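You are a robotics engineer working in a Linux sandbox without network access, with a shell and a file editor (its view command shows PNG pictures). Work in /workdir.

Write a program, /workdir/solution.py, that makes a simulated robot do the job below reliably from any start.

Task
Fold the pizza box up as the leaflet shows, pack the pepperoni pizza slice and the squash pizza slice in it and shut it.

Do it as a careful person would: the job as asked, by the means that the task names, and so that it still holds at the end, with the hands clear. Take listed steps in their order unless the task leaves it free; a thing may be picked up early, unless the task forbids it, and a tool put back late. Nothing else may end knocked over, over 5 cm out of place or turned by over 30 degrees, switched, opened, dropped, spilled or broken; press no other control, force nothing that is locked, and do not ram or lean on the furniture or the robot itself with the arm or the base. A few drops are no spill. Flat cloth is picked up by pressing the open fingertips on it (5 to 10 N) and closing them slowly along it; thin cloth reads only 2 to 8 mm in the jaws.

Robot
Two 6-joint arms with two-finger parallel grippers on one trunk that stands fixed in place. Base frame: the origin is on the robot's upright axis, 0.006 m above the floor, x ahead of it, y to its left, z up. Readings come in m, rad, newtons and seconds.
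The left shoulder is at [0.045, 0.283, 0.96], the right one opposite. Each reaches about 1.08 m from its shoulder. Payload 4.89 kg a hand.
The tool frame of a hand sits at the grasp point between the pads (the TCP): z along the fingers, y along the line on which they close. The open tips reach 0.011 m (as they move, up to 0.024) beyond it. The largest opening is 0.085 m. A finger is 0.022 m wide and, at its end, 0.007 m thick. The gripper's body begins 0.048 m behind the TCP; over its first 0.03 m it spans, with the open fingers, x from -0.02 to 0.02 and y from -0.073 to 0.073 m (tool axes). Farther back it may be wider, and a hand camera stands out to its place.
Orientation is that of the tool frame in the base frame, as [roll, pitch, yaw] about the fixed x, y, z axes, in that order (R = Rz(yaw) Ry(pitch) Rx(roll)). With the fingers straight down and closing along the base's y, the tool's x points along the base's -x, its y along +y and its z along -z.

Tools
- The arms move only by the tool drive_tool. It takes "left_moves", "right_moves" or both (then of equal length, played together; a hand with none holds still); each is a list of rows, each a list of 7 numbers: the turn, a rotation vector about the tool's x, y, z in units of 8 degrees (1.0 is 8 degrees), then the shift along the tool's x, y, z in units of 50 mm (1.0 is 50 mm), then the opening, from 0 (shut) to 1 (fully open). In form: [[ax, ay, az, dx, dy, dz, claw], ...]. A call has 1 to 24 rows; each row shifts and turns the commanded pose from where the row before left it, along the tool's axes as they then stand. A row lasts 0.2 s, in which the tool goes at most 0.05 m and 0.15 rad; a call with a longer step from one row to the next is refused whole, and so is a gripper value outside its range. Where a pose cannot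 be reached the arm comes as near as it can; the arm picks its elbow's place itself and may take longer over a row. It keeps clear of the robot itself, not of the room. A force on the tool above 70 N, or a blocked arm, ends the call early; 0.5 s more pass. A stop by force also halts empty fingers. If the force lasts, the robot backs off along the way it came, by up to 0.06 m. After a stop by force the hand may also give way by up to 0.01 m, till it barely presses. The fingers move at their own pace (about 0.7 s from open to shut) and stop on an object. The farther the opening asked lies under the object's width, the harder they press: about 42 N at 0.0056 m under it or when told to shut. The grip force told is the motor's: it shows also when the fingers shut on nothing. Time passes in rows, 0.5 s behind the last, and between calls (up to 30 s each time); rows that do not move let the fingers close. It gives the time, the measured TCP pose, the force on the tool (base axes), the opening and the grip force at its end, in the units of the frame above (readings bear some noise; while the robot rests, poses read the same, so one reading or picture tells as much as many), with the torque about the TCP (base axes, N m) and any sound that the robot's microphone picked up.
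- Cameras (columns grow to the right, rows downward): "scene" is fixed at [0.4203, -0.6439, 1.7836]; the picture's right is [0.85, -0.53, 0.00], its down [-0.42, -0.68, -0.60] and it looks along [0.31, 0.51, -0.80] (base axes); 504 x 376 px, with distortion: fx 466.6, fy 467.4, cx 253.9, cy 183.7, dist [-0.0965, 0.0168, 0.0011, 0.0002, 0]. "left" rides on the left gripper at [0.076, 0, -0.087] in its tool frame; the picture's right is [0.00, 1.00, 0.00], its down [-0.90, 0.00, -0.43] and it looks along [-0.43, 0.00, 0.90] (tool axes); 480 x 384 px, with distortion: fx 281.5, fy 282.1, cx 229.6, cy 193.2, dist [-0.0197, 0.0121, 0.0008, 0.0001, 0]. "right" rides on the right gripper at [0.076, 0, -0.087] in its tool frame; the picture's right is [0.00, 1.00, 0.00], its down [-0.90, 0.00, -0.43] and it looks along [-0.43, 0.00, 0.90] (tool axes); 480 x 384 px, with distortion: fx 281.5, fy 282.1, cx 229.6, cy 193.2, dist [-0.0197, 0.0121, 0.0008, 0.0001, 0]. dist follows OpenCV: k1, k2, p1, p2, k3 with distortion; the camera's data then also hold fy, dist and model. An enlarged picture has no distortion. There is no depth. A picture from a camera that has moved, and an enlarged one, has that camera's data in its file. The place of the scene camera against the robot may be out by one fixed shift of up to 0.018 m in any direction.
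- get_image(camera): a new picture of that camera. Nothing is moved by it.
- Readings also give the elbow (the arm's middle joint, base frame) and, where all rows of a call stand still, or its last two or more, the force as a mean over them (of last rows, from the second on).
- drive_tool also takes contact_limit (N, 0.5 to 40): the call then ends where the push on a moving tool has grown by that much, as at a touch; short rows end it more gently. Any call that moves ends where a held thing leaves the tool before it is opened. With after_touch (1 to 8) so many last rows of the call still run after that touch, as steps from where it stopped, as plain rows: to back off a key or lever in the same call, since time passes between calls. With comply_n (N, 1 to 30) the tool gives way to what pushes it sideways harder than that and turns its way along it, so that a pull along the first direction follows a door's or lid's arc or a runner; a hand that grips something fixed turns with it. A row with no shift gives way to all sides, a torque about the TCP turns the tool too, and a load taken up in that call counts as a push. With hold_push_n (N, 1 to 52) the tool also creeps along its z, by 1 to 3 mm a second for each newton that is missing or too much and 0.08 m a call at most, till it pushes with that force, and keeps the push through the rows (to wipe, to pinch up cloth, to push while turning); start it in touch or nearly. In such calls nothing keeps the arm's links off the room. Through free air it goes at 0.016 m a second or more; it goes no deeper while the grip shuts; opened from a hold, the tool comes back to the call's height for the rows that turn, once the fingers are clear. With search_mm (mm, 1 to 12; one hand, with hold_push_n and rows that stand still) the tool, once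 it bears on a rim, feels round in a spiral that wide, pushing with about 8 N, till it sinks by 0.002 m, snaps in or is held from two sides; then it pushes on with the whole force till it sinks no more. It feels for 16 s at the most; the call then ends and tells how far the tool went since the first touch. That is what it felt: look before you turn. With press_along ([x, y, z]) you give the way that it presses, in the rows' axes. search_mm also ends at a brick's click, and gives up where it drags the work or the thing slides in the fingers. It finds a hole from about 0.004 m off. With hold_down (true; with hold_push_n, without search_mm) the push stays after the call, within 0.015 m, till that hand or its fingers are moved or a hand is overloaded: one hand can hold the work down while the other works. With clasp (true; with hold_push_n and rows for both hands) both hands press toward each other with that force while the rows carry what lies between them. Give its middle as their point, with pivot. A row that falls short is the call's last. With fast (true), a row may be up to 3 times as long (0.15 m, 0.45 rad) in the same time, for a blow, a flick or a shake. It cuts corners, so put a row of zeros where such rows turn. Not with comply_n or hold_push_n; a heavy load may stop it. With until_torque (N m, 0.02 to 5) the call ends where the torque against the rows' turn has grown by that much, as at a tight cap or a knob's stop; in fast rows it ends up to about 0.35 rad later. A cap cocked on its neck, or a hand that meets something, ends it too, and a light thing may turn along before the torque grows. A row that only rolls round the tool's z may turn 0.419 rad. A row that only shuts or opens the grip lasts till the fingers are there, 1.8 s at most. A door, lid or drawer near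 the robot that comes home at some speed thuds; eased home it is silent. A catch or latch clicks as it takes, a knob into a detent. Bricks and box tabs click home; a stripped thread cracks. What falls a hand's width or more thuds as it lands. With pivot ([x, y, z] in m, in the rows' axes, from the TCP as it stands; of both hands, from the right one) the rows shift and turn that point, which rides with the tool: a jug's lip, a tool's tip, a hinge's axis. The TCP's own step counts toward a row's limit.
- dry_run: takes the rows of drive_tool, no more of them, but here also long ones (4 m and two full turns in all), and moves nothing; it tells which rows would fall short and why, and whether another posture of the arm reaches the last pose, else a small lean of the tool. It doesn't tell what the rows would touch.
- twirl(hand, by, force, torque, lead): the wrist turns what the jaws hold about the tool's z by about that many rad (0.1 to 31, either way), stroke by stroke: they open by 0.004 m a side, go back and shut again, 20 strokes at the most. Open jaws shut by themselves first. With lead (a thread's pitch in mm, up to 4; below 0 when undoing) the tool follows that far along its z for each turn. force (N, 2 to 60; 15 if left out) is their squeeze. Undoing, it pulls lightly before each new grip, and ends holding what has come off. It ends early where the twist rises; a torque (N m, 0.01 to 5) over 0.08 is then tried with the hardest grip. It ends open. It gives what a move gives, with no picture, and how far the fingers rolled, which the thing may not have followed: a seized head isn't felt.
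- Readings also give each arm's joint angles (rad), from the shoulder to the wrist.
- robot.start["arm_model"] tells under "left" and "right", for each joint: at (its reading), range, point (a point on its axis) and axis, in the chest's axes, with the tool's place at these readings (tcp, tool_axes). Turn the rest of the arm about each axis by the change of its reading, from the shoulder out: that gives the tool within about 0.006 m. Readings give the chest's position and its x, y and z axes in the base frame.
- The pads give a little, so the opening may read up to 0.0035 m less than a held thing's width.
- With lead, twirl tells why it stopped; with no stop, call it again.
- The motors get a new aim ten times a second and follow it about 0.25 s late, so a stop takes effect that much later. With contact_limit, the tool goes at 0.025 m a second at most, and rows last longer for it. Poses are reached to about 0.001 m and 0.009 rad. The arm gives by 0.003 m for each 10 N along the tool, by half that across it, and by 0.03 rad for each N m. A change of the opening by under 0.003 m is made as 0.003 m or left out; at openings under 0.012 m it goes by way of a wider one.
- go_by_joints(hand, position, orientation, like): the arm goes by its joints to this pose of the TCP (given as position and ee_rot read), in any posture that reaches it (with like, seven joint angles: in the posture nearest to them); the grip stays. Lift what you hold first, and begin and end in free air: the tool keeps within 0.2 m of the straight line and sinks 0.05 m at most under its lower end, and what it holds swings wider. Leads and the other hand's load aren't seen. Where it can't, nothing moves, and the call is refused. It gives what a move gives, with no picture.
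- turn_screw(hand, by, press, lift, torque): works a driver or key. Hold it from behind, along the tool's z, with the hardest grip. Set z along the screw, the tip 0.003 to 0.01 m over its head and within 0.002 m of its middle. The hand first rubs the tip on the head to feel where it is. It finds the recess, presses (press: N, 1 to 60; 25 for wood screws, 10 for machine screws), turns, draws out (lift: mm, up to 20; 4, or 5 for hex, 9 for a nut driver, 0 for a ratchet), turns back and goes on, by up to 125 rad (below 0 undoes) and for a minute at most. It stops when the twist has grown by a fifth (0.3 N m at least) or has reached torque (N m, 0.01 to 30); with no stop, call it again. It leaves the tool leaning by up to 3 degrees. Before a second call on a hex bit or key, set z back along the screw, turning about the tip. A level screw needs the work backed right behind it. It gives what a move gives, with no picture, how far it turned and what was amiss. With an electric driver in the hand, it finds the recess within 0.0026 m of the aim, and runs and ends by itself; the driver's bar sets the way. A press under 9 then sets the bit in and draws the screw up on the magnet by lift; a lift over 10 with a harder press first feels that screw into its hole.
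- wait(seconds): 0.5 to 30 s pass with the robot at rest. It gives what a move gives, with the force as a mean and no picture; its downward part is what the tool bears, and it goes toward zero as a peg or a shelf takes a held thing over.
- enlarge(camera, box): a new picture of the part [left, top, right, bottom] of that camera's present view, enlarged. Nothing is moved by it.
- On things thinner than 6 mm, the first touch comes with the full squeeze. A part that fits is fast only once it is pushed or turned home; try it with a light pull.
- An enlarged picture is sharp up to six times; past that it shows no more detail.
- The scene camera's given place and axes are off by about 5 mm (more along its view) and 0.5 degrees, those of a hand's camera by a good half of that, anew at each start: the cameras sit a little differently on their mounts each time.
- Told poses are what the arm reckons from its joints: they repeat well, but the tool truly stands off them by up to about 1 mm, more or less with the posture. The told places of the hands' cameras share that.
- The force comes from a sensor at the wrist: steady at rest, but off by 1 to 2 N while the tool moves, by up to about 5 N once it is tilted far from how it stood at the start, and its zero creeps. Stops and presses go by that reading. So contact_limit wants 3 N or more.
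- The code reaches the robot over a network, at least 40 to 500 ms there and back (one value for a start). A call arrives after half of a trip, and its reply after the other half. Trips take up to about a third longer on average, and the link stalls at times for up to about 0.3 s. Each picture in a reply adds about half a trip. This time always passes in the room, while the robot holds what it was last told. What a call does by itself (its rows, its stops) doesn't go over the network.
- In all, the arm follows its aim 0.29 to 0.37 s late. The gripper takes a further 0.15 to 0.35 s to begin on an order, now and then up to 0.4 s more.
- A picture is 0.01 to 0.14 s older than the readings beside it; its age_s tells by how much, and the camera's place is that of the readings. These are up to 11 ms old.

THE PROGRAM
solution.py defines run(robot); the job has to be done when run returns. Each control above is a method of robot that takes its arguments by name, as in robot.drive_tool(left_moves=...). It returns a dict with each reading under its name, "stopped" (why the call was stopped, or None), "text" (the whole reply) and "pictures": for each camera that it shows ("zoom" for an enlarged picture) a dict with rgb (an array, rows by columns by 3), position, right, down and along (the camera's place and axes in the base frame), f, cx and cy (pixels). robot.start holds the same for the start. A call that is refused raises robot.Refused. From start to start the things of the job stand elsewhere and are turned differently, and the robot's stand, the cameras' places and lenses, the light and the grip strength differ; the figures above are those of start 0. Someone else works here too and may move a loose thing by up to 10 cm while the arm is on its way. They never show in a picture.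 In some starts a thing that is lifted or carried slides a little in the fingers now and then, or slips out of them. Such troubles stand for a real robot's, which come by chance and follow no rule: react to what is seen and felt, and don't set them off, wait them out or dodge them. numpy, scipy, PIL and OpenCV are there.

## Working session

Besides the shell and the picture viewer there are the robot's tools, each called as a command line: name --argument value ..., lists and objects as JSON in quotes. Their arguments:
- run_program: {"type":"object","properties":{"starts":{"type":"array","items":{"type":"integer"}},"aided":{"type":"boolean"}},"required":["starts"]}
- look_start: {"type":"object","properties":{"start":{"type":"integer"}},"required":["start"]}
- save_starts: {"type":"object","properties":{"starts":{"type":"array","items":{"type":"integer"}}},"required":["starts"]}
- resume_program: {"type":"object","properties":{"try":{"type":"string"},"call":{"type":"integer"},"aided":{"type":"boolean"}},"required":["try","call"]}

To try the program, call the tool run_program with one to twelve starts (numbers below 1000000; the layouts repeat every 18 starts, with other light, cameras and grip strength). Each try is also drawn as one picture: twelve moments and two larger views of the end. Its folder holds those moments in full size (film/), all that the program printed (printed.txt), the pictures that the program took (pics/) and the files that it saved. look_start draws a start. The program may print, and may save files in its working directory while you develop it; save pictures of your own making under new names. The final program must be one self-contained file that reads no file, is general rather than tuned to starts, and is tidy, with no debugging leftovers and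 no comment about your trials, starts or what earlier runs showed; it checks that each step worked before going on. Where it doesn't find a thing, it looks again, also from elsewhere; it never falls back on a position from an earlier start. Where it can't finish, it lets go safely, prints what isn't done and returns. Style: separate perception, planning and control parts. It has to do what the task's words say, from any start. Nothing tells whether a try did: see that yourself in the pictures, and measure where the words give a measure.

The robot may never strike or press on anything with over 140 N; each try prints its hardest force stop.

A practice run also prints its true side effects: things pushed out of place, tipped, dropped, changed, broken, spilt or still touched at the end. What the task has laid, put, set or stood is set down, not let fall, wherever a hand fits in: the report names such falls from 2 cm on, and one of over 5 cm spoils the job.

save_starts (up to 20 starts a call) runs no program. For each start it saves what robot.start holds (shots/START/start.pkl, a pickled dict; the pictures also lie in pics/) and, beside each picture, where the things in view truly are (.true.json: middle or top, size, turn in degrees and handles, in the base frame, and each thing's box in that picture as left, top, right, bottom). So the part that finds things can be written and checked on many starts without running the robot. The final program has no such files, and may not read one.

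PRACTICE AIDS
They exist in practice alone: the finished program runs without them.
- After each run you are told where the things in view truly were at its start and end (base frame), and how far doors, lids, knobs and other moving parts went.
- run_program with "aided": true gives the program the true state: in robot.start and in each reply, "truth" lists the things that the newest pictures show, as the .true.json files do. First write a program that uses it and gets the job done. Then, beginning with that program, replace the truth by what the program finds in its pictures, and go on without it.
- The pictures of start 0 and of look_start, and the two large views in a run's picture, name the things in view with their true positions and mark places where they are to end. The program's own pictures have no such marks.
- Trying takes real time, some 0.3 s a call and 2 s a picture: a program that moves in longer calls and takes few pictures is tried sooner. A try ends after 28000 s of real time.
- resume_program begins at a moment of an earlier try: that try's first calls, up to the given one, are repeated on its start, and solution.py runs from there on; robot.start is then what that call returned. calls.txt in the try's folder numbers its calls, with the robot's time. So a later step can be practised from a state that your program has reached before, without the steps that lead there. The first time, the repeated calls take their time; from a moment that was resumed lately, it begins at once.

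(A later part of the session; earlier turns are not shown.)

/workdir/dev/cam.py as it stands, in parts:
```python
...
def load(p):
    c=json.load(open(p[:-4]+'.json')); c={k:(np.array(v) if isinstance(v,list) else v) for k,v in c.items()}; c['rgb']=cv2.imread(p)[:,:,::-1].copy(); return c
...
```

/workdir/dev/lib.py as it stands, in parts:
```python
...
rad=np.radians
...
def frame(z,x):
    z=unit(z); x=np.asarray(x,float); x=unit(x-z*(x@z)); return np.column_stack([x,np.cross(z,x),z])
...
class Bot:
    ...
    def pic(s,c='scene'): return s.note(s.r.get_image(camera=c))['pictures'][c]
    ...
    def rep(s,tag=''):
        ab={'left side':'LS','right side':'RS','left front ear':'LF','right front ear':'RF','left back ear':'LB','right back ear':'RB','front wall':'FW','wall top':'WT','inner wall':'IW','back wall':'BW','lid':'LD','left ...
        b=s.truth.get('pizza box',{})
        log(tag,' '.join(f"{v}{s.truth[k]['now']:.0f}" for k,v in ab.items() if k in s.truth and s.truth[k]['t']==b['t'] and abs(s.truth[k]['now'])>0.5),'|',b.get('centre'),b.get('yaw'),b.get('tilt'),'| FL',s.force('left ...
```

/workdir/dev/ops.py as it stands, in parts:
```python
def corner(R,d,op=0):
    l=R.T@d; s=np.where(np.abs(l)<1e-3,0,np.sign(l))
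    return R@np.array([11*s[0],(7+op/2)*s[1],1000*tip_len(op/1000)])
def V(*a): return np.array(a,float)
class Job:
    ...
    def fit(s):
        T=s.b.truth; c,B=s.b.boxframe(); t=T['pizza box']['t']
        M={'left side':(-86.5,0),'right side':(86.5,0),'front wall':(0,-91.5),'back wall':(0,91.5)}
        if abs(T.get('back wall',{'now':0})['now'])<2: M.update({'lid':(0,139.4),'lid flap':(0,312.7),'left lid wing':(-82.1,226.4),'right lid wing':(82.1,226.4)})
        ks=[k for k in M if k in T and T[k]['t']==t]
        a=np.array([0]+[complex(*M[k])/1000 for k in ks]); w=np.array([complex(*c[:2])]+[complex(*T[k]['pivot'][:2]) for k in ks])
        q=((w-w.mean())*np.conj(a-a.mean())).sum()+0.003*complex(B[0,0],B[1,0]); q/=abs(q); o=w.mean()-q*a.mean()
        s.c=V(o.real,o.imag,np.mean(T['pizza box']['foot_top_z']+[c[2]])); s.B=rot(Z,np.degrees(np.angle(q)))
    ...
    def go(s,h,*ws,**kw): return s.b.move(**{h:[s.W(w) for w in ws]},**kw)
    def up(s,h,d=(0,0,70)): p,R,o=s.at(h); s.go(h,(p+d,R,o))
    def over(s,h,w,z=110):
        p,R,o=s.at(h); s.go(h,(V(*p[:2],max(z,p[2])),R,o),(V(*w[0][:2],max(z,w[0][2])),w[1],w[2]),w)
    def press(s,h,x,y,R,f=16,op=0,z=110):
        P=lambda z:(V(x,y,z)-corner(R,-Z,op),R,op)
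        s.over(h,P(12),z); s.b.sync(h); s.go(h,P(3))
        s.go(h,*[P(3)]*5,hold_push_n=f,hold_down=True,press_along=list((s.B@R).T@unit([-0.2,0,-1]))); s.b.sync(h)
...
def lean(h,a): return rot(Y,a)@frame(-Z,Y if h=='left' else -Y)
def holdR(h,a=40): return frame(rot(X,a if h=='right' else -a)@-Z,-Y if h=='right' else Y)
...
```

View /workdir/v/a.png

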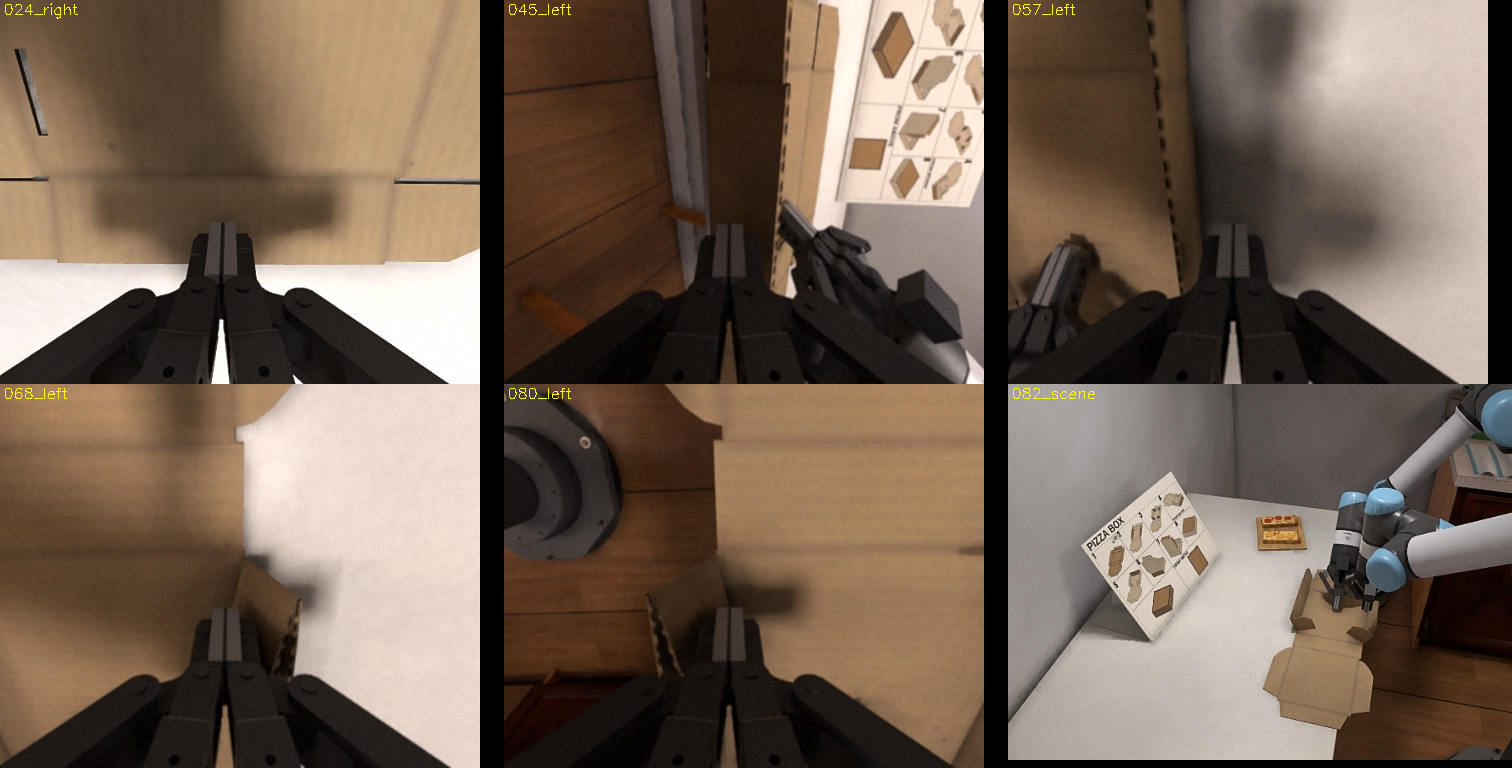

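```bash
cd /workdir && ls -la . dev && cat dev/lib.py && cat dev/ops.py
```

```text
.:
total 64
drwxr-xr-x  9 agent agent 4096 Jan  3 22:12 .
drwxr-xr-x 22 root  root  4096 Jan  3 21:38 ..
drwxr-xr-x  2 agent agent 4096 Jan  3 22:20 __pycache__
-rwxr-xr-x  1 agent agent   94 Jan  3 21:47 build.sh
drwxr-xr-x  2 agent agent 4096 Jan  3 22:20 dev
-rwxr-xr-x  1 agent agent  355 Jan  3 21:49 last.sh
-rw-r--r--  1 agent agent  766 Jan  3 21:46 mont.py
drwxr-xr-x  2 agent agent 4096 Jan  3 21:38 pics
drwxr-xr-x 14 agent agent 4096 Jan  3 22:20 runs
drwxr-xr-x 20 agent agent 4096 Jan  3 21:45 shots
-rw-r--r--  1 agent agent 9469 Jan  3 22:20 solution.py
drwxr-xr-x  3 agent agent 4096 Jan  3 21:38 start0
drwxr-xr-x  2 agent agent 4096 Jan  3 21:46 v

dev:
total 40
drwxr-xr-x 2 agent agent 4096 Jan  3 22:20 .
drwxr-xr-x 9 agent agent 4096 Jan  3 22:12 ..
-rw-r--r-- 1 agent agent  727 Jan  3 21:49 cam.py
-rw-r--r-- 1 agent agent 1322 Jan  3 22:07 e1.py
-rw-r--r-- 1 agent agent 2391 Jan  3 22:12 e2.py
-rw-r--r-- 1 agent agent  932 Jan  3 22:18 e3.py
-rw-r--r-- 1 agent agent 1828 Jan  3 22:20 e4.py
-rw-r--r-- 1 agent agent 5343 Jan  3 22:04 lib.py
-rw-r--r-- 1 agent agent 2298 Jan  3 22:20 ops.py
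import numpy as np, json, cv2
from scipy.spatial.transform import Rotation as Rot
np.set_printoptions(precision=4, suppress=True, linewidth=200)
rad=np.radians
def unit(v): v=np.asarray(v,float); return v/np.linalg.norm(v)
def rot(axis,deg): return Rot.from_rotvec(unit(axis)*rad(deg)).as_matrix()
X,Y,Z=np.eye(3)
def frame(z,x):
    z=unit(z); x=np.asarray(x,float); x=unit(x-z*(x@z)); return np.column_stack([x,np.cross(z,x),z])
def tip_len(op):
    # reach of the tips beyond the TCP
    L=0.057; s=(op/2-0.0027)
    return 0.024-(L-np.sqrt(L*L-s*s))*0.013/(L-np.sqrt(L*L-0.0398**2))
_LOG=None
def log(*a):
    global _LOG
    if _LOG is None: _LOG=open('log.txt','w')
    print(*a,file=_LOG,flush=True)
def ik(h,p,R):
    m=np.array([1,1,1.]) if h=='right' else np.array([1,-1,1.])
    z=R[:,2]*m; x=R[:,0]*m; C=np.asarray(p)*m-0.242*z-[0.06,-0.42,0.96]
    q1=np.arctan2(C[1],C[0])-np.arcsin(0.134/np.hypot(C[0],C[1]))
    er=np.array([np.cos(q1),np.sin(q1),0]); el=np.array([-er[1],er[0],0])
    a5=unit(np.cross(z,el)); W=C-0.1*a5; d=np.hypot(W@er,W[2])
    q5=np.arccos(z@el); q6=np.arctan2(np.cross(-a5,x)@z,-a5@x)
    return dict(reach=0.8168-d,q5=q5,q6=q6,phi=np.arctan2(-a5[2],a5@er))
STD=('clock','left_','right_','chest','left joints','right joints')
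class Bot:
    def __init__(s,robot):
        s.r=robot; s.last=robot.start; s.cmd={}; s.op={}; s.truth={}
        for h in ('left','right'):
            s.sync(h); s.op[h]=min(0.085,s.last[h+'_opening'])
            if s.op[h]<0.002: s.op[h]=0
        s.note(robot.start)
    def note(s,r):
        if 'left_position' in r: s.last=r
        for t in r.get('truth') or []: s.truth[t['name'].replace('pizza box ','')]=dict(t,t=r.get('clock'))
        return r
    def meas(s,h): return np.array(s.last[h+'_position']),Rot.from_euler('xyz',s.last[h+'_ee_rot']).as_matrix()
    def force(s,h): return np.array(s.last[h+'_contact_force'])
    def sync(s,h): s.cmd[h]=s.meas(h)
    def rows(s,paths,step=0.045,turn=0.14):
        n=max(len(p) for p in paths.values()); cur={h:(*s.cmd[h],s.op[h]) for h in paths}; out=[]
        for i in range(n):
            tg={}
            for h,p in paths.items():
                w=p[min(i,len(p)-1)]; tg[h]=(np.asarray(w[0],float),w[1],w[2] if len(w)>2 and w[2] is not None else cur[h][2])
            k=1
            for h in paths:
                k=max(k,int(np.ceil(np.linalg.norm(tg[h][0]-cur[h][0])/step)),int(np.ceil(Rot.from_matrix(cur[h][1].T@tg[h][1]).magnitude()/turn)))
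            a=dict(cur)
            for j in range(1,k+1):
                row={}
                for h in paths:
                    p=a[h][0]+(tg[h][0]-a[h][0])*j/k
                    R=a[h][1]@Rot.from_rotvec(Rot.from_matrix(a[h][1].T@tg[h][1]).as_rotvec()*j/k).as_matrix()
                    row[h]=([*(Rot.from_matrix(cur[h][1].T@R).as_rotvec()/rad(8)),*(cur[h][1].T@(p-cur[h][0])/0.05),min(1,max(0,tg[h][2]/0.085))],p,R,tg[h][2])
                    cur[h]=(p,R,tg[h][2])
                out.append(row)
        return out
    def move(s,left=None,right=None,step=0.045,turn=0.14,**kw):
        paths={h:(p if isinstance(p,list) else [p]) for h,p in (('left',left),('right',right)) if p is not None}
        rows=s.rows(paths,step,turn)
        for i in range(0,len(rows),24):
            ch=rows[i:i+24]
            r=s.note(s.r.drive_tool(**{h+'_moves':[[float(v) for v in c[h][0]] for c in ch] for h in paths},**kw))
            for h in paths: s.cmd[h]=ch[-1][h][1:3]; s.op[h]=ch[-1][h][3]
            for l in r['text'].split('\n'):
                if not l.startswith(STD): log('  >>',l[:110] if 'as was asked' not in l else l[:32]+' touch')
            if r['stopped']:
                for h in ('left','right'): s.sync(h)
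                break
            for h in paths:
                if h+' hand out of reach' in r['text']: s.sync(h)
        for h in paths:
            e=s.meas(h)[0]-s.cmd[h][0]
            if np.linalg.norm(e)>0.015: log('OFF',h,e)
        return r
    def dry(s,left=None,right=None):
        paths={h:(p if isinstance(p,list) else [p]) for h,p in (('left',left),('right',right)) if p is not None}
        rows=s.rows(paths,1,3)
        return s.r.dry_run(**{h+'_moves':[[float(v) for v in c[h][0]] for c in rows] for h in paths})
    def pic(s,c='scene'): return s.note(s.r.get_image(camera=c))['pictures'][c]
    def zoom(s,P,half,cam=None):
        c=s.scene; d=np.asarray(P)-c['position']; z=d@c['along']
        u=c['cx']+c['f']*(d@c['right'])/z; v=c['cy']+c['f']*(d@c['down'])/z; w=c['f']*half/z
        return s.note(s.r.enlarge(camera='scene',box=[int(max(0,u-w)),int(max(0,v-.75*w)),int(min(504,u+w)),int(min(376,v+.75*w))]))
    def boxframe(s):
        b=s.truth['pizza box']; c=np.array(b['centre']); return c,rot(Z,b['yaw'])
    def rep(s,tag=''):
        ab={'left side':'LS','right side':'RS','left front ear':'LF','right front ear':'RF','left back ear':'LB','right back ear':'RB','front wall':'FW','wall top':'WT','inner wall':'IW','back wall':'BW','lid':'LD','left lid wing':'LW','right lid wing':'RW','lid flap':'FL'}
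        b=s.truth.get('pizza box',{})
        log(tag,' '.join(f"{v}{s.truth[k]['now']:.0f}" for k,v in ab.items() if k in s.truth and s.truth[k]['t']==b['t'] and abs(s.truth[k]['now'])>0.5),'|',b.get('centre'),b.get('yaw'),b.get('tilt'),'| FL',s.force('left'),'FR',s.force('right'))
def corner(R,d,op=0):
    l=R.T@d; s=np.where(np.abs(l)<1e-3,0,np.sign(l))
    return R@np.array([11*s[0],(7+op/2)*s[1],1000*tip_len(op/1000)])
def V(*a): return np.array(a,float)
class Job:
    def __init__(s,robot):
        s.b=Bot(robot); s.r=robot; s.fit()
    def fit(s):
        T=s.b.truth; c,B=s.b.boxframe(); t=T['pizza box']['t']
        M={'left side':(-86.5,0),'right side':(86.5,0),'front wall':(0,-91.5),'back wall':(0,91.5)}
        if abs(T.get('back wall',{'now':0})['now'])<2: M.update({'lid':(0,139.4),'lid flap':(0,312.7),'left lid wing':(-82.1,226.4),'right lid wing':(82.1,226.4)})
        ks=[k for k in M if k in T and T[k]['t']==t]
        a=np.array([0]+[complex(*M[k])/1000 for k in ks]); w=np.array([complex(*c[:2])]+[complex(*T[k]['pivot'][:2]) for k in ks])
        q=((w-w.mean())*np.conj(a-a.mean())).sum()+0.003*complex(B[0,0],B[1,0]); q/=abs(q); o=w.mean()-q*a.mean()
        s.c=V(o.real,o.imag,np.mean(T['pizza box']['foot_top_z']+[c[2]])); s.B=rot(Z,np.degrees(np.angle(q)))
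    def W(s,w): return (s.c+s.B@w[0]/1000,s.B@w[1],w[2]/1000)
    def at(s,h): p,R=s.b.cmd[h]; return ((p-s.c)@s.B*1000,s.B.T@R,s.b.op[h]*1000)
    def go(s,h,*ws,**kw): return s.b.move(**{h:[s.W(w) for w in ws]},**kw)
    def up(s,h,d=(0,0,70)): p,R,o=s.at(h); s.go(h,(p+d,R,o))
    def over(s,h,w,z=110):
        p,R,o=s.at(h); s.go(h,(V(*p[:2],max(z,p[2])),R,o),(V(*w[0][:2],max(z,w[0][2])),w[1],w[2]),w)
    def press(s,h,x,y,R,f=16,op=0,z=110):
        P=lambda z:(V(x,y,z)-corner(R,-Z,op),R,op)
        s.over(h,P(12),z); s.b.sync(h); s.go(h,P(3))
        s.go(h,*[P(3)]*5,hold_push_n=f,hold_down=True,press_along=list((s.B@R).T@unit([-0.2,0,-1]))); s.b.sync(h)
def tipat(H,out,L,a,R,ov=13,zmin=None):
    u=out*np.cos(rad(a))+Z*np.sin(rad(a)); n=out*np.sin(rad(a))-Z*np.cos(rad(a)); w=-R[:,2]
    w2=unit(out*(w@out)+Z*w[2]); lead=-out*w2[2]+Z*(w2@out)
    P=H+1.5*n+((L-ov)*u if w2@n>0 else L*u-ov*w2)
    p=P-corner(R,lead)
    if zmin is not None: p[2]=max(p[2],zmin-corner(R,-Z)[2])
    return (p,R,0)
def lean(h,a): return rot(Y,a)@frame(-Z,Y if h=='left' else -Y)
def holdR(h,a=40): return frame(rot(X,a if h=='right' else -a)@-Z,-Y if h=='right' else Y)
def sweep(j,h,H,out,L,R,angs,tag,**kw):
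    j.go(h,*[tipat(H,out,L,a,R,**kw) for a in angs],step=0.012); j.b.rep(tag)
```

```bash
cd /workdir && cat dev/e3.py && cat dev/e4.py && cat build.sh last.sh mont.py dev/cam.py; ls -d */ ; ls runs 2>/dev/null | tail
```

```text
def run(robot):
    j=Job(robot); b=j.b
    x0,sl=0.6075,-0.064
    R=frame(rot(X,20)@-Z,-Y)
    j.press('right',0,50,R,8,85); b.rep('press')
    w=j.at('right'); j.B=rot(Z,-np.degrees(np.arctan(sl))); j.c=V(x0,0,j.c[2])+j.B@V(0.05,-0.02,0)
    j.go('right',w,step=0.015,hold_push_n=8,press_along=list(w[1].T@-Z)); b.sync('right'); b.rep('slid'); log(j.c,j.B[1,0])
    j.up('right'); b.pic('right'); j.fit(); log(j.c,j.B[1,0])
    j.press('right',112,0,frame(-Z,-X)@rot(Z,0),16); b.rep('press far')
    RL=lean('left',-60); H=V(86.5,20,0)
    w=tipat(H,-X,221.5,-2,RL,18); j.over('left',(w[0]-V(30,0,0),RL,0)); j.go('left',w)
    for aa in ((5,10,15),(20,25,30),(35,40,45)):
        j.go('left',*[tipat(H,-X,221.5,a,RL,18) for a in aa]); b.rep(f'tilt {aa[-1]}')
    b.pic('scene')
    j.go('left',*[tipat(H,-X,221.5,a,RL,18) for a in (37,30,22,15,7,-2)]); b.rep('down')
    j.up('right',(0,0,30)); b.rep('released'); b.pic('right')
def run(robot):
    j=Job(robot); b=j.b
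    x0,sl=0.6075,-0.064
    j.up('left',(-60,0,0))
    R=frame(rot(X,20)@-Z,-Y)
    j.press('right',0,50,R,15,85); b.rep('press')
    w=j.at('right'); j.B=rot(Z,-np.degrees(np.arctan(sl))); j.c=V(x0,0,j.c[2])+j.B@V(0.05,-0.02,0)
    j.go('right',w,step=0.015,hold_push_n=15,press_along=list(w[1].T@-Z)); b.sync('right'); b.rep('slid'); log(j.c,j.B[1,0],j.at('right')[0]-w[0])
    j.up('right',(0,0,20)); j.fit(); log(j.c,j.B[1,0])
    j.press('right',0,-25,holdR('right'),18,z=20); b.rep('press')
    RL=lean('left',-60); H=V(-86.5,20,0)
    w=tipat(H,-X,48.5,-8,RL); j.go('left',(w[0]-V(30,0,0),RL,0),w)
    sweep(j,'left',H,-X,48.5,RL,range(0,130,12),'120')
    for a in (130,138,146): sweep(j,'left',H,-X,48.5,RL,[a],str(a))
    sweep(j,'left',H,-X,48.5,RL,range(125,50,-15),'back'); b.pic('left')
    RL=lean('left',12); H=V(86.5,20,0)
    w=tipat(H,X,48.5,12,RL,zmin=0.5); j.over('left',(w[0]+V(10,0,0),RL,0))
    sweep(j,'left',H,X,45,RL,(12,18,24,32,42),'42',zmin=0.5)
    sweep(j,'left',H,X,48.5,RL,range(60,130,12),'120')
    for a in (130,138,146): sweep(j,'left',H,X,48.5,RL,[a],str(a))
    b.note(robot.wait(seconds=20)); b.rep('wait')
    sweep(j,'left',H,X,48.5,RL,range(125,50,-15),'back'); b.pic('left')
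    j.up('left')
    # back ears
    R=frame(-Z,Y)
    for sx in (1,-1):
        def E(a,r=38):
            u=V(-sx*np.sin(rad(a)),np.cos(rad(a)),0); n=V(sx*np.cos(rad(a)),np.sin(rad(a)),0)
            return (V(sx*93,88.2,22)+r*u+1.5*n-corner(R,-n),R,0)
        j.over('left',E(-30))
        for aa in ((0,20,40,60),(75,90),(105,120),(135,),(150,),(165,)):
            j.go('left',*[E(a) for a in aa],step=0.015); b.rep(f'ear {aa[-1]}')
        if sx==-1: j.go('left',E(178)); b.rep('178')
        b.pic('left')
        j.up('left'); b.rep('free')
    b.pic('scene')
#!/bin/bash
cd /workdir; cat dev/lib.py "$@" > solution.py; python3 -m py_compile solution.py
#!/bin/bash
# prints log of the newest run, montage of its pictures in v/a.png
cd /workdir; d=$(ls -d runs/* | sort -V | tail -1); echo $d $(date +%d_%H:%M); cat $d/log.txt | cut -c1-200 | tail -${1:-80}; tail -5 $d/printed.txt | cut -c1-300
f=$(ls $d/pics/*.png | grep -v /000_ | tail -${2:-6}); [ -n "$f" ] && python3 mont.py v/a.png ${3:-3} ${4:-1} $f
import sys, cv2, numpy as np
def mont(files, out, cols=3, size=None):
    ims=[cv2.imread(f) if isinstance(f,str) else f for f in files]
    h=max(i.shape[0] for i in ims); w=max(i.shape[1] for i in ims)
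    ims=[cv2.copyMakeBorder(i,0,h-i.shape[0],0,w-i.shape[1],cv2.BORDER_CONSTANT) for i in ims]
    for i,f in zip(ims,files):
        if isinstance(f,str): cv2.putText(i,f.split('/')[-1][:-4],(3,14),0,0.5,(0,255,255),1)
    if size: ims=[cv2.resize(i,None,fx=size,fy=size,interpolation=cv2.INTER_AREA) for i in ims]
    while len(ims)%cols: ims.append(np.zeros_like(ims[0]))
    cv2.imwrite(out,np.vstack([np.hstack(ims[r:r+cols]) for r in range(0,len(ims),cols)]))
if __name__=='__main__':
    mont(sys.argv[4:],sys.argv[1],int(sys.argv[2]),float(sys.argv[3]))
import numpy as np, json, cv2
def load(p):
    c=json.load(open(p[:-4]+'.json')); c={k:(np.array(v) if isinstance(v,list) else v) for k,v in c.items()}; c['rgb']=cv2.imread(p)[:,:,::-1].copy(); return c
def proj(c,P):
    d=np.asarray(P)-c['position']; z=d@c['along']; x=d@c['right']/z; y=d@c['down']/z
    if 'dist' in c:
        k1,k2,p1,p2,k3=c['dist']; r=x*x+y*y; g=1+k1*r+k2*r*r
        x,y=x*g+2*p1*x*y+p2*(r+2*x*x),y*g+p1*(r+2*y*y)+2*p2*x*y
    return np.stack([c['cx']+c['f']*x,c['cy']+c.get('fy',c['f'])*y],-1)
def rect(c,o,ex,ey,w,h):
    j,i=np.meshgrid(np.arange(w),np.arange(h)); P=o+j[...,None]*ex+i[...,None]*ey
    uv=proj(c,P).astype(np.float32); return cv2.remap(c['rgb'],uv[...,0],uv[...,1],cv2.INTER_CUBIC)
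__pycache__/
dev/
pics/
runs/
shots/
start0/
v/
004_start6
005_start6
006_start6
007_start6
008_start6
009_start6
010_start6
011_start6
012_start8
013_start8
```

```bash
cd /workdir && cat runs/013_start8/log.txt | cut -c1-180 | tail -50; tail -8 runs/013_start8/calls.txt; ls runs/013_start8 runs/013_start8/pics; ls v
```

```text
press LS1 RS14 FW1 RW1 | [0.685, -0.016, 0.736] -2.0 0 | FL [ 1.1  2.4 -1.9] FR [ 0.7  0.5 14.6]
slid LS1 RS14 RW1 | [0.664, -0.016, 0.736] 1.0 0 | FL [ 1.2  2.6 -1.9] FR [ 5.  -1.8 12.7]
[ 0.6587 -0.0168  0.7357] 0.06386932928370219 [ 2.2665 -0.266  -0.9   ]
[ 0.6626 -0.0164  0.7357] 0.025432585391899316
press LS1 RS14 | [0.663, -0.016, 0.736] 1.0 0 | FL [ 1.   2.5 -1.4] FR [-1.7 -0.7 19.2]
120 LS112 RS14 | [0.664, -0.016, 0.736] 1.0 0 | FL [-4.6  3.   1.2] FR [ 1.6 -1.1 18.9]
130 LS124 RS14 | [0.664, -0.016, 0.736] 1.0 0 | FL [-5.3  3.6  2.7] FR [ 1.7 -1.2 18.7]
138 LS133 RS14 | [0.664, -0.016, 0.736] 1.0 0 | FL [-3.8  2.6  4. ] FR [ 1.7 -1.8 18.5]
146 LS138 RS14 LF-5 LB-5 | [0.664, -0.016, 0.736] 1.0 0 | FL [-8.3  3.5  9.3] FR [ 2.1 -1.6 18. ]
back LS73 RS14 LF-1 LB-1 | [0.665, -0.016, 0.736] 1.0 0 | FL [ 0.4  2.  -1.7] FR [ 1.8 -1.5 18.7]
42 LS73 RS38 LF-1 LB-1 RW1 | [0.659, -0.017, 0.736] 2.0 0 | FL [14.1  3.5  6.1] FR [-6.8 -5.8 18.9]
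120 LS73 RS112 LF-1 LB-1 RW1 | [0.659, -0.017, 0.736] 2.0 0 | FL [3.3 0.  1.9] FR [-6.4 -5.4 18.9]
130 LS73 RS120 LF-1 LB-1 RW1 | [0.659, -0.017, 0.736] 2.0 0 | FL [4.3 0.6 3. ] FR [-6.7 -5.4 18.7]
138 LS73 RS126 LF-1 LB-1 RW1 | [0.659, -0.017, 0.736] 2.0 0 | FL [2.5 0.4 5.1] FR [-6.5 -5.2 18.3]
146 LS73 RS134 LF-1 LB-1 RW1 | [0.659, -0.017, 0.736] 2.0 0 | FL [ 1.8 -0.1  6. ] FR [-6.3 -5.2 18.7]
wait LS73 RS135 LF-1 RF-1 LB-1 RB-1 RW1 | [0.66, -0.017, 0.736] 2.0 0 | FL [2.8 0.3 5.5] FR [-5.4 -4.1 18.1]
back LS73 RS80 LF-1 RF-1 LB-1 RB-1 RW1 | [0.66, -0.017, 0.736] 2.0 0 | FL [ 0.2 -0.3  1. ] FR [-5.3 -4.2 18.4]
ear 60 LS73 RS88 LF-1 RF-1 LB-1 RB52 RW1 | [0.66, -0.017, 0.736] 2.0 0 | FL [1.3 1.4 0.1] FR [-4.3 -3.4 19.9]
ear 90 LS73 RS87 LF-1 RF-1 LB-1 RB90 RW1 | [0.66, -0.017, 0.736] 2.0 0 | FL [ 0.5  1.4 -0.3] FR [-4.5 -3.3 20.1]
ear 120 LS73 RS82 LF-1 RF-1 LB-1 RB125 RW1 | [0.66, -0.017, 0.736] 2.0 0 | FL [-0.5  1.   1.2] FR [-4.9 -3.1 19.7]
ear 135 LS73 RS76 LF-1 RF-1 LB-1 RB142 RW1 | [0.66, -0.017, 0.736] 2.0 0 | FL [-0.4  0.8  0.2] FR [-4.2 -3.6 19.8]
ear 150 LS73 RS72 LF-1 RF-1 LB-1 RB155 RW1 | [0.66, -0.017, 0.736] 2.0 0 | FL [-0.8  0.9 -0.2] FR [-4.4 -3.1 20. ]
ear 165 LS73 RS67 LF-1 RF-1 LB-1 RB168 RW1 | [0.66, -0.017, 0.736] 2.0 0 | FL [-0.9  0.1 -0.4] FR [-4.  -2.7 19.9]
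free LS73 RS66 LF-1 RF-1 LB-1 RB90 RW1 | [0.66, -0.017, 0.736] 2.0 0 | FL [-0.1  0.3 -0.2] FR [-3.7 -3.4 19.8]
ear 60 LS88 RS66 LF-1 RF-1 LB57 RB89 | [0.66, -0.017, 0.736] 2.0 0 | FL [-1.   1.   0.3] FR [-4.9 -3.7 20.2]
ear 90 LS84 RS66 LF-1 RF-1 LB90 RB89 | [0.66, -0.017, 0.736] 2.0 0 | FL [-0.8  0.2 -0.5] FR [-4.4 -3.2 19.7]
ear 120 LS78 RS66 LF-1 RF-1 LB118 RB89 | [0.661, -0.017, 0.736] 2.0 0 | FL [0.4 1.2 0.2] FR [-4.2 -3.2 19.8]
ear 135 LS74 RS66 LF-1 RF-1 LB132 RB89 | [0.661, -0.017, 0.736] 2.0 0 | FL [ 0.7  0.7 -0.3] FR [-3.9 -3.5 20. ]
ear 150 LS69 RS66 LF-1 RF-1 LB143 RB89 | [0.661, -0.017, 0.736] 2.0 0 | FL [0.4 0.4 0.5] FR [-4.3 -3.8 20.3]
ear 165 LS64 RS66 LF-1 RF-1 LB155 RB89 | [0.661, -0.017, 0.736] 2.0 0 | FL [0.7 0.2 0.3] FR [-4.2 -3.1 19.8]
178 LS60 RS66 LF-1 RF-1 LB166 RB89 | [0.661, -0.017, 0.736] 2.0 0 | FL [ 1.1 -0.2  0.5] FR [-4.  -3.4 19.8]
free LS60 RS66 LF-1 RF-1 LB89 RB89 | [0.661, -0.017, 0.736] 2.0 0 | FL [0.4 0.2 0.1] FR [-3.6 -3.5 19.8]
57 117.3 s drive_tool
58 118.5 s drive_tool
59 119.6 s drive_tool
60 120.8 s drive_tool
61 122.0 s drive_tool
62 122.3 s get_image
63 123.8 s drive_tool
64 124.1 s get_image
runs/013_start8:
calls.txt
film
film.png
log.txt
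pics
printed.txt
solution.py

runs/013_start8/pics:
024_right.json
024_right.png
045_left.json
045_left.png
057_left.json
057_left.png
068_left.json
068_left.png
080_left.json
080_left.png
082_scene.json
082_scene.png
a.png
b.png
m0.png
m1.png
```

View /workdir/start0/pics/000_scene.png

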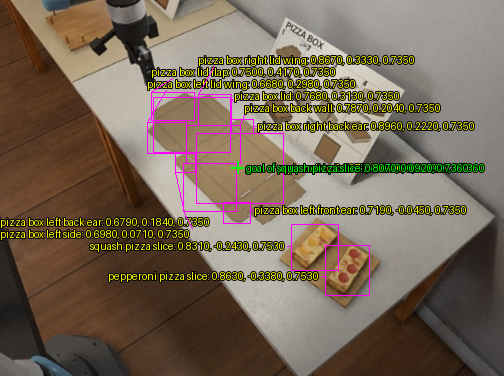

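```bash
cd /workdir && ./last.sh 0 4 2 1; cat shots/0/pics/000_scene.true.json | python3 -c "
import json,sys
d=json.load(sys.stdin)
for t in (d if isinstance(d,list) else d.get('things',d)): print(json.dumps(t)[:520])
" | head -30
```

```text
runs/013_start8 03_22:24
{"name": "pizza box", "centre": [0.807, 0.09, 0.735], "size": [0.173, 0.183, 0.003], "yaw": 10.0, "tilt": 0, "foot_top_z": [0.733, 0.736], "box": [196, 133, 283, 203]}
{"name": "pepperoni pizza slice", "centre": [0.863, -0.338, 0.753], "size": [0.125, 0.054, 0.02], "yaw": 22.0, "tilt": 0, "foot_top_z": [0.743, 0.763], "box": [325, 245, 369, 295]}
{"name": "pizza box inside", "top": [0.807, 0.092, 0.736], "size": [0.146, 0.146], "yaw": 10.0}
{"name": "squash pizza slice", "centre": [0.831, -0.243, 0.753], "size": [0.125, 0.054, 0.02], "yaw": 15.0, "tilt": 0, "foot_top_z": [0.743, 0.763], "box": [291, 224, 338, 270]}
{"name": "pizza box left back ear", "centre": [0.679, 0.184, 0.735], "handles": [[0.685, 0.206, 0.735]], "moves": "turns", "axis": [0.98, 0.17, 0.0], "pivot": [0.683, 0.157, 0.735], "now": 0.0, "shut_open": [90.0, 0.0], "box": [175, 153, 195, 172]}
{"name": "pizza box left lid wing", "centre": [0.668, 0.298, 0.735], "handles": [[0.654, 0.307, 0.735]], "moves": "turns", "axis": [-0.17, 0.98, 0.0], "pivot": [0.687, 0.299, 0.735], "now": 0.0, "shut_open": [90.0, 0.0], "box": [147, 122, 186, 153]}
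{"name": "pizza box back wall", "centre": [0.787, 0.204, 0.735], "moves": "turns", "axis": [0.98, 0.17, 0.0], "pivot": [0.792, 0.18, 0.735], "now": -0.0, "shut_open": [90.0, 0.0], "box": [186, 125, 240, 163]}
{"name": "pizza box lid", "centre": [0.768, 0.313, 0.735], "moves": "turns", "axis": [0.98, 0.17, 0.0], "pivot": [0.783, 0.227, 0.735], "now": 0.0, "shut_open": [90.0, 0.0], "box": [153, 97, 230, 152]}
{"name": "pizza box left side", "centre": [0.698, 0.071, 0.735], "moves": "turns", "axis": [-0.17, 0.98, 0.0], "pivot": [0.722, 0.075, 0.735], "now": 0.0, "shut_open": [90.0, 0.0], "box": [183, 163, 236, 211]}
{"name": "pizza box lid flap", "centre": [0.75, 0.417, 0.735], "handles": [[0.748, 0.429, 0.735]], "moves": "turns", "axis": [0.98, 0.17, 0.0], "pivot": [0.753, 0.398, 0.735], "now": 0.0, "shut_open": [90.0, 0.0], "box": [151, 92, 194, 120]}
{"name": "pizza box right lid wing", "centre": [0.867, 0.333, 0.735], "handles": [[0.878, 0.346, 0.735]], "moves": "turns", "axis": [0.17, -0.98, 0.0], "pivot": [0.849, 0.327, 0.735], "now": 0.0, "shut_open": [90.0, 0.0], "box": [198, 94, 231, 125]}
{"name": "pizza box right back ear", "centre": [0.896, 0.222, 0.735], "handles": [[0.889, 0.242, 0.735]], "moves": "turns", "axis": [0.98, 0.17, 0.0], "pivot": [0.902, 0.196, 0.735], "now": 0.0, "shut_open": [90.0, 0.0], "box": [231, 119, 253, 133]}
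{"name": "pizza box left front ear", "centre": [0.719, -0.045, 0.735], "handles": [[0.733, -0.066, 0.735]], "moves": "turns", "axis": [-0.98, -0.17, 0.0], "pivot": [0.713, -0.016, 0.735], "now": -0.0, "shut_open": [90.0, 0.0], "box": [223, 202, 250, 223]}
```

View /workdir/v/a.png

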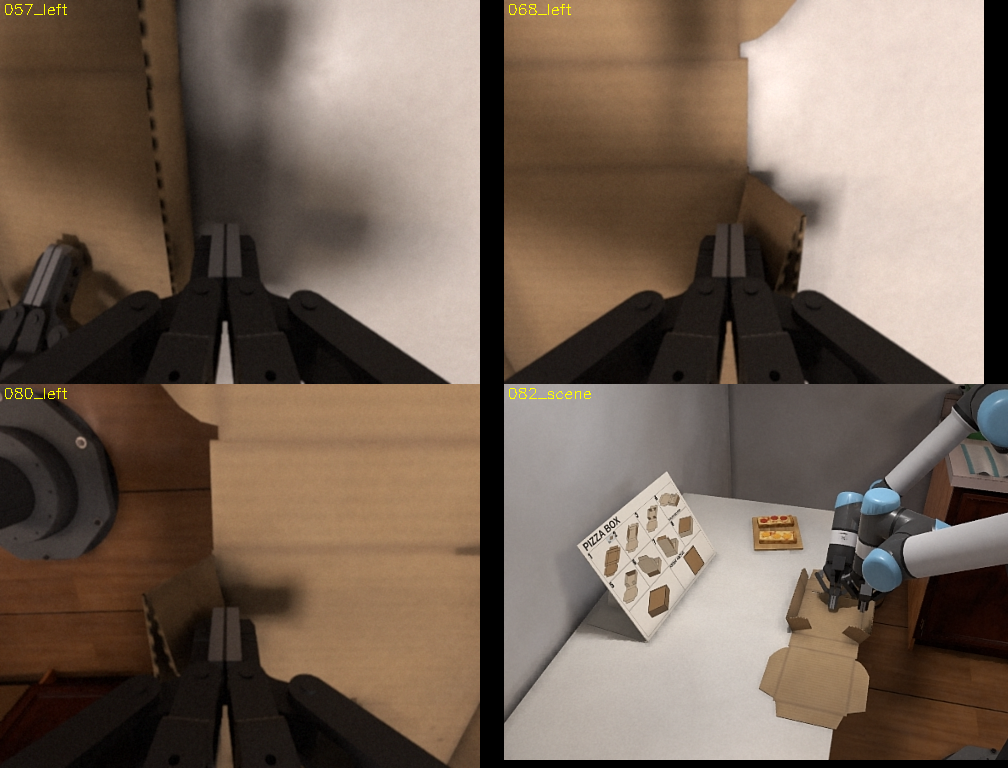

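```bash
cd /workdir && cat >> dev/ops.py <<'EOF'
def ear(j,h,sx,sy,amax):
    R=frame(-Z,sy*Y)
    def E(a,r=38):
        u=V(-sx*np.sin(rad(a)),sy*np.cos(rad(a)),0); n=V(sx*np.cos(rad(a)),sy*np.sin(rad(a)),0)
        return (V(sx*93,sy*88.2,22)+r*u+1.5*n-corner(R,-n),R,0)
    j.over(h,E(-40),z=90); j.go(h,*[E(a) for a in np.linspace(0,amax,9)],step=0.015); j.b.rep('ear')
    j.up(h,(0,0,50)); j.b.rep('free')
def stir(h,y,sy,rho,a,x):
    R=lean(h,-60); return (V(x,y+sy*rho*np.cos(rad(a)),rho*np.sin(rad(a))-5.3)-24*R[:,2],R,0)
EOF
cat > dev/e5.py <<'EOF'
def run(robot):
    j=Job(robot); b=j.b
    j.up('right',(0,-60,70)); b.pic('right'); j.fit()
    j.press('left',0,0,holdR('left'),18); b.rep('press')
    for sx in (1,-1): ear(j,'right',sx,-1,140)
    b.pic('left')
    R=frame(-Z,-Y)
    for sx in (1,-1):
        j.over('right',(V(sx*125,-70,55),R,0),z=100); j.go('right',(V(sx*94,-70,55),R,0)); b.rep('side in'); j.go('right',(V(sx*125,-70,55),R,0),step=0.01); b.rep('side free')
    j.over('right',(stir('right',-141,-1,50,-25,-67)[0]-V(40,0,0),lean('right',-60),0))
    j.press('left',0,-103,holdR('left',45),18,z=30); b.rep('press'); b.pic('left'); j.fit()
    for aa in ((-25,),(-10,10,30),(50,70),(90,),(105,),(120,),(135,)):
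        j.go('right',*[stir('right',-141,-1,50,a,-67) for a in aa],step=0.012); b.rep(f'iw {aa[-1]}')
    b.pic('right')
    j.go('right',*[stir('right',-141,-1,50,a,-67) for a in range(120,20,-20)],step=0.012); b.rep('free')
    b.pic('right'); b.pic('left'); b.pic('scene')
EOF
./build.sh dev/ops.py dev/e5.py
```

```text
(no output)
```

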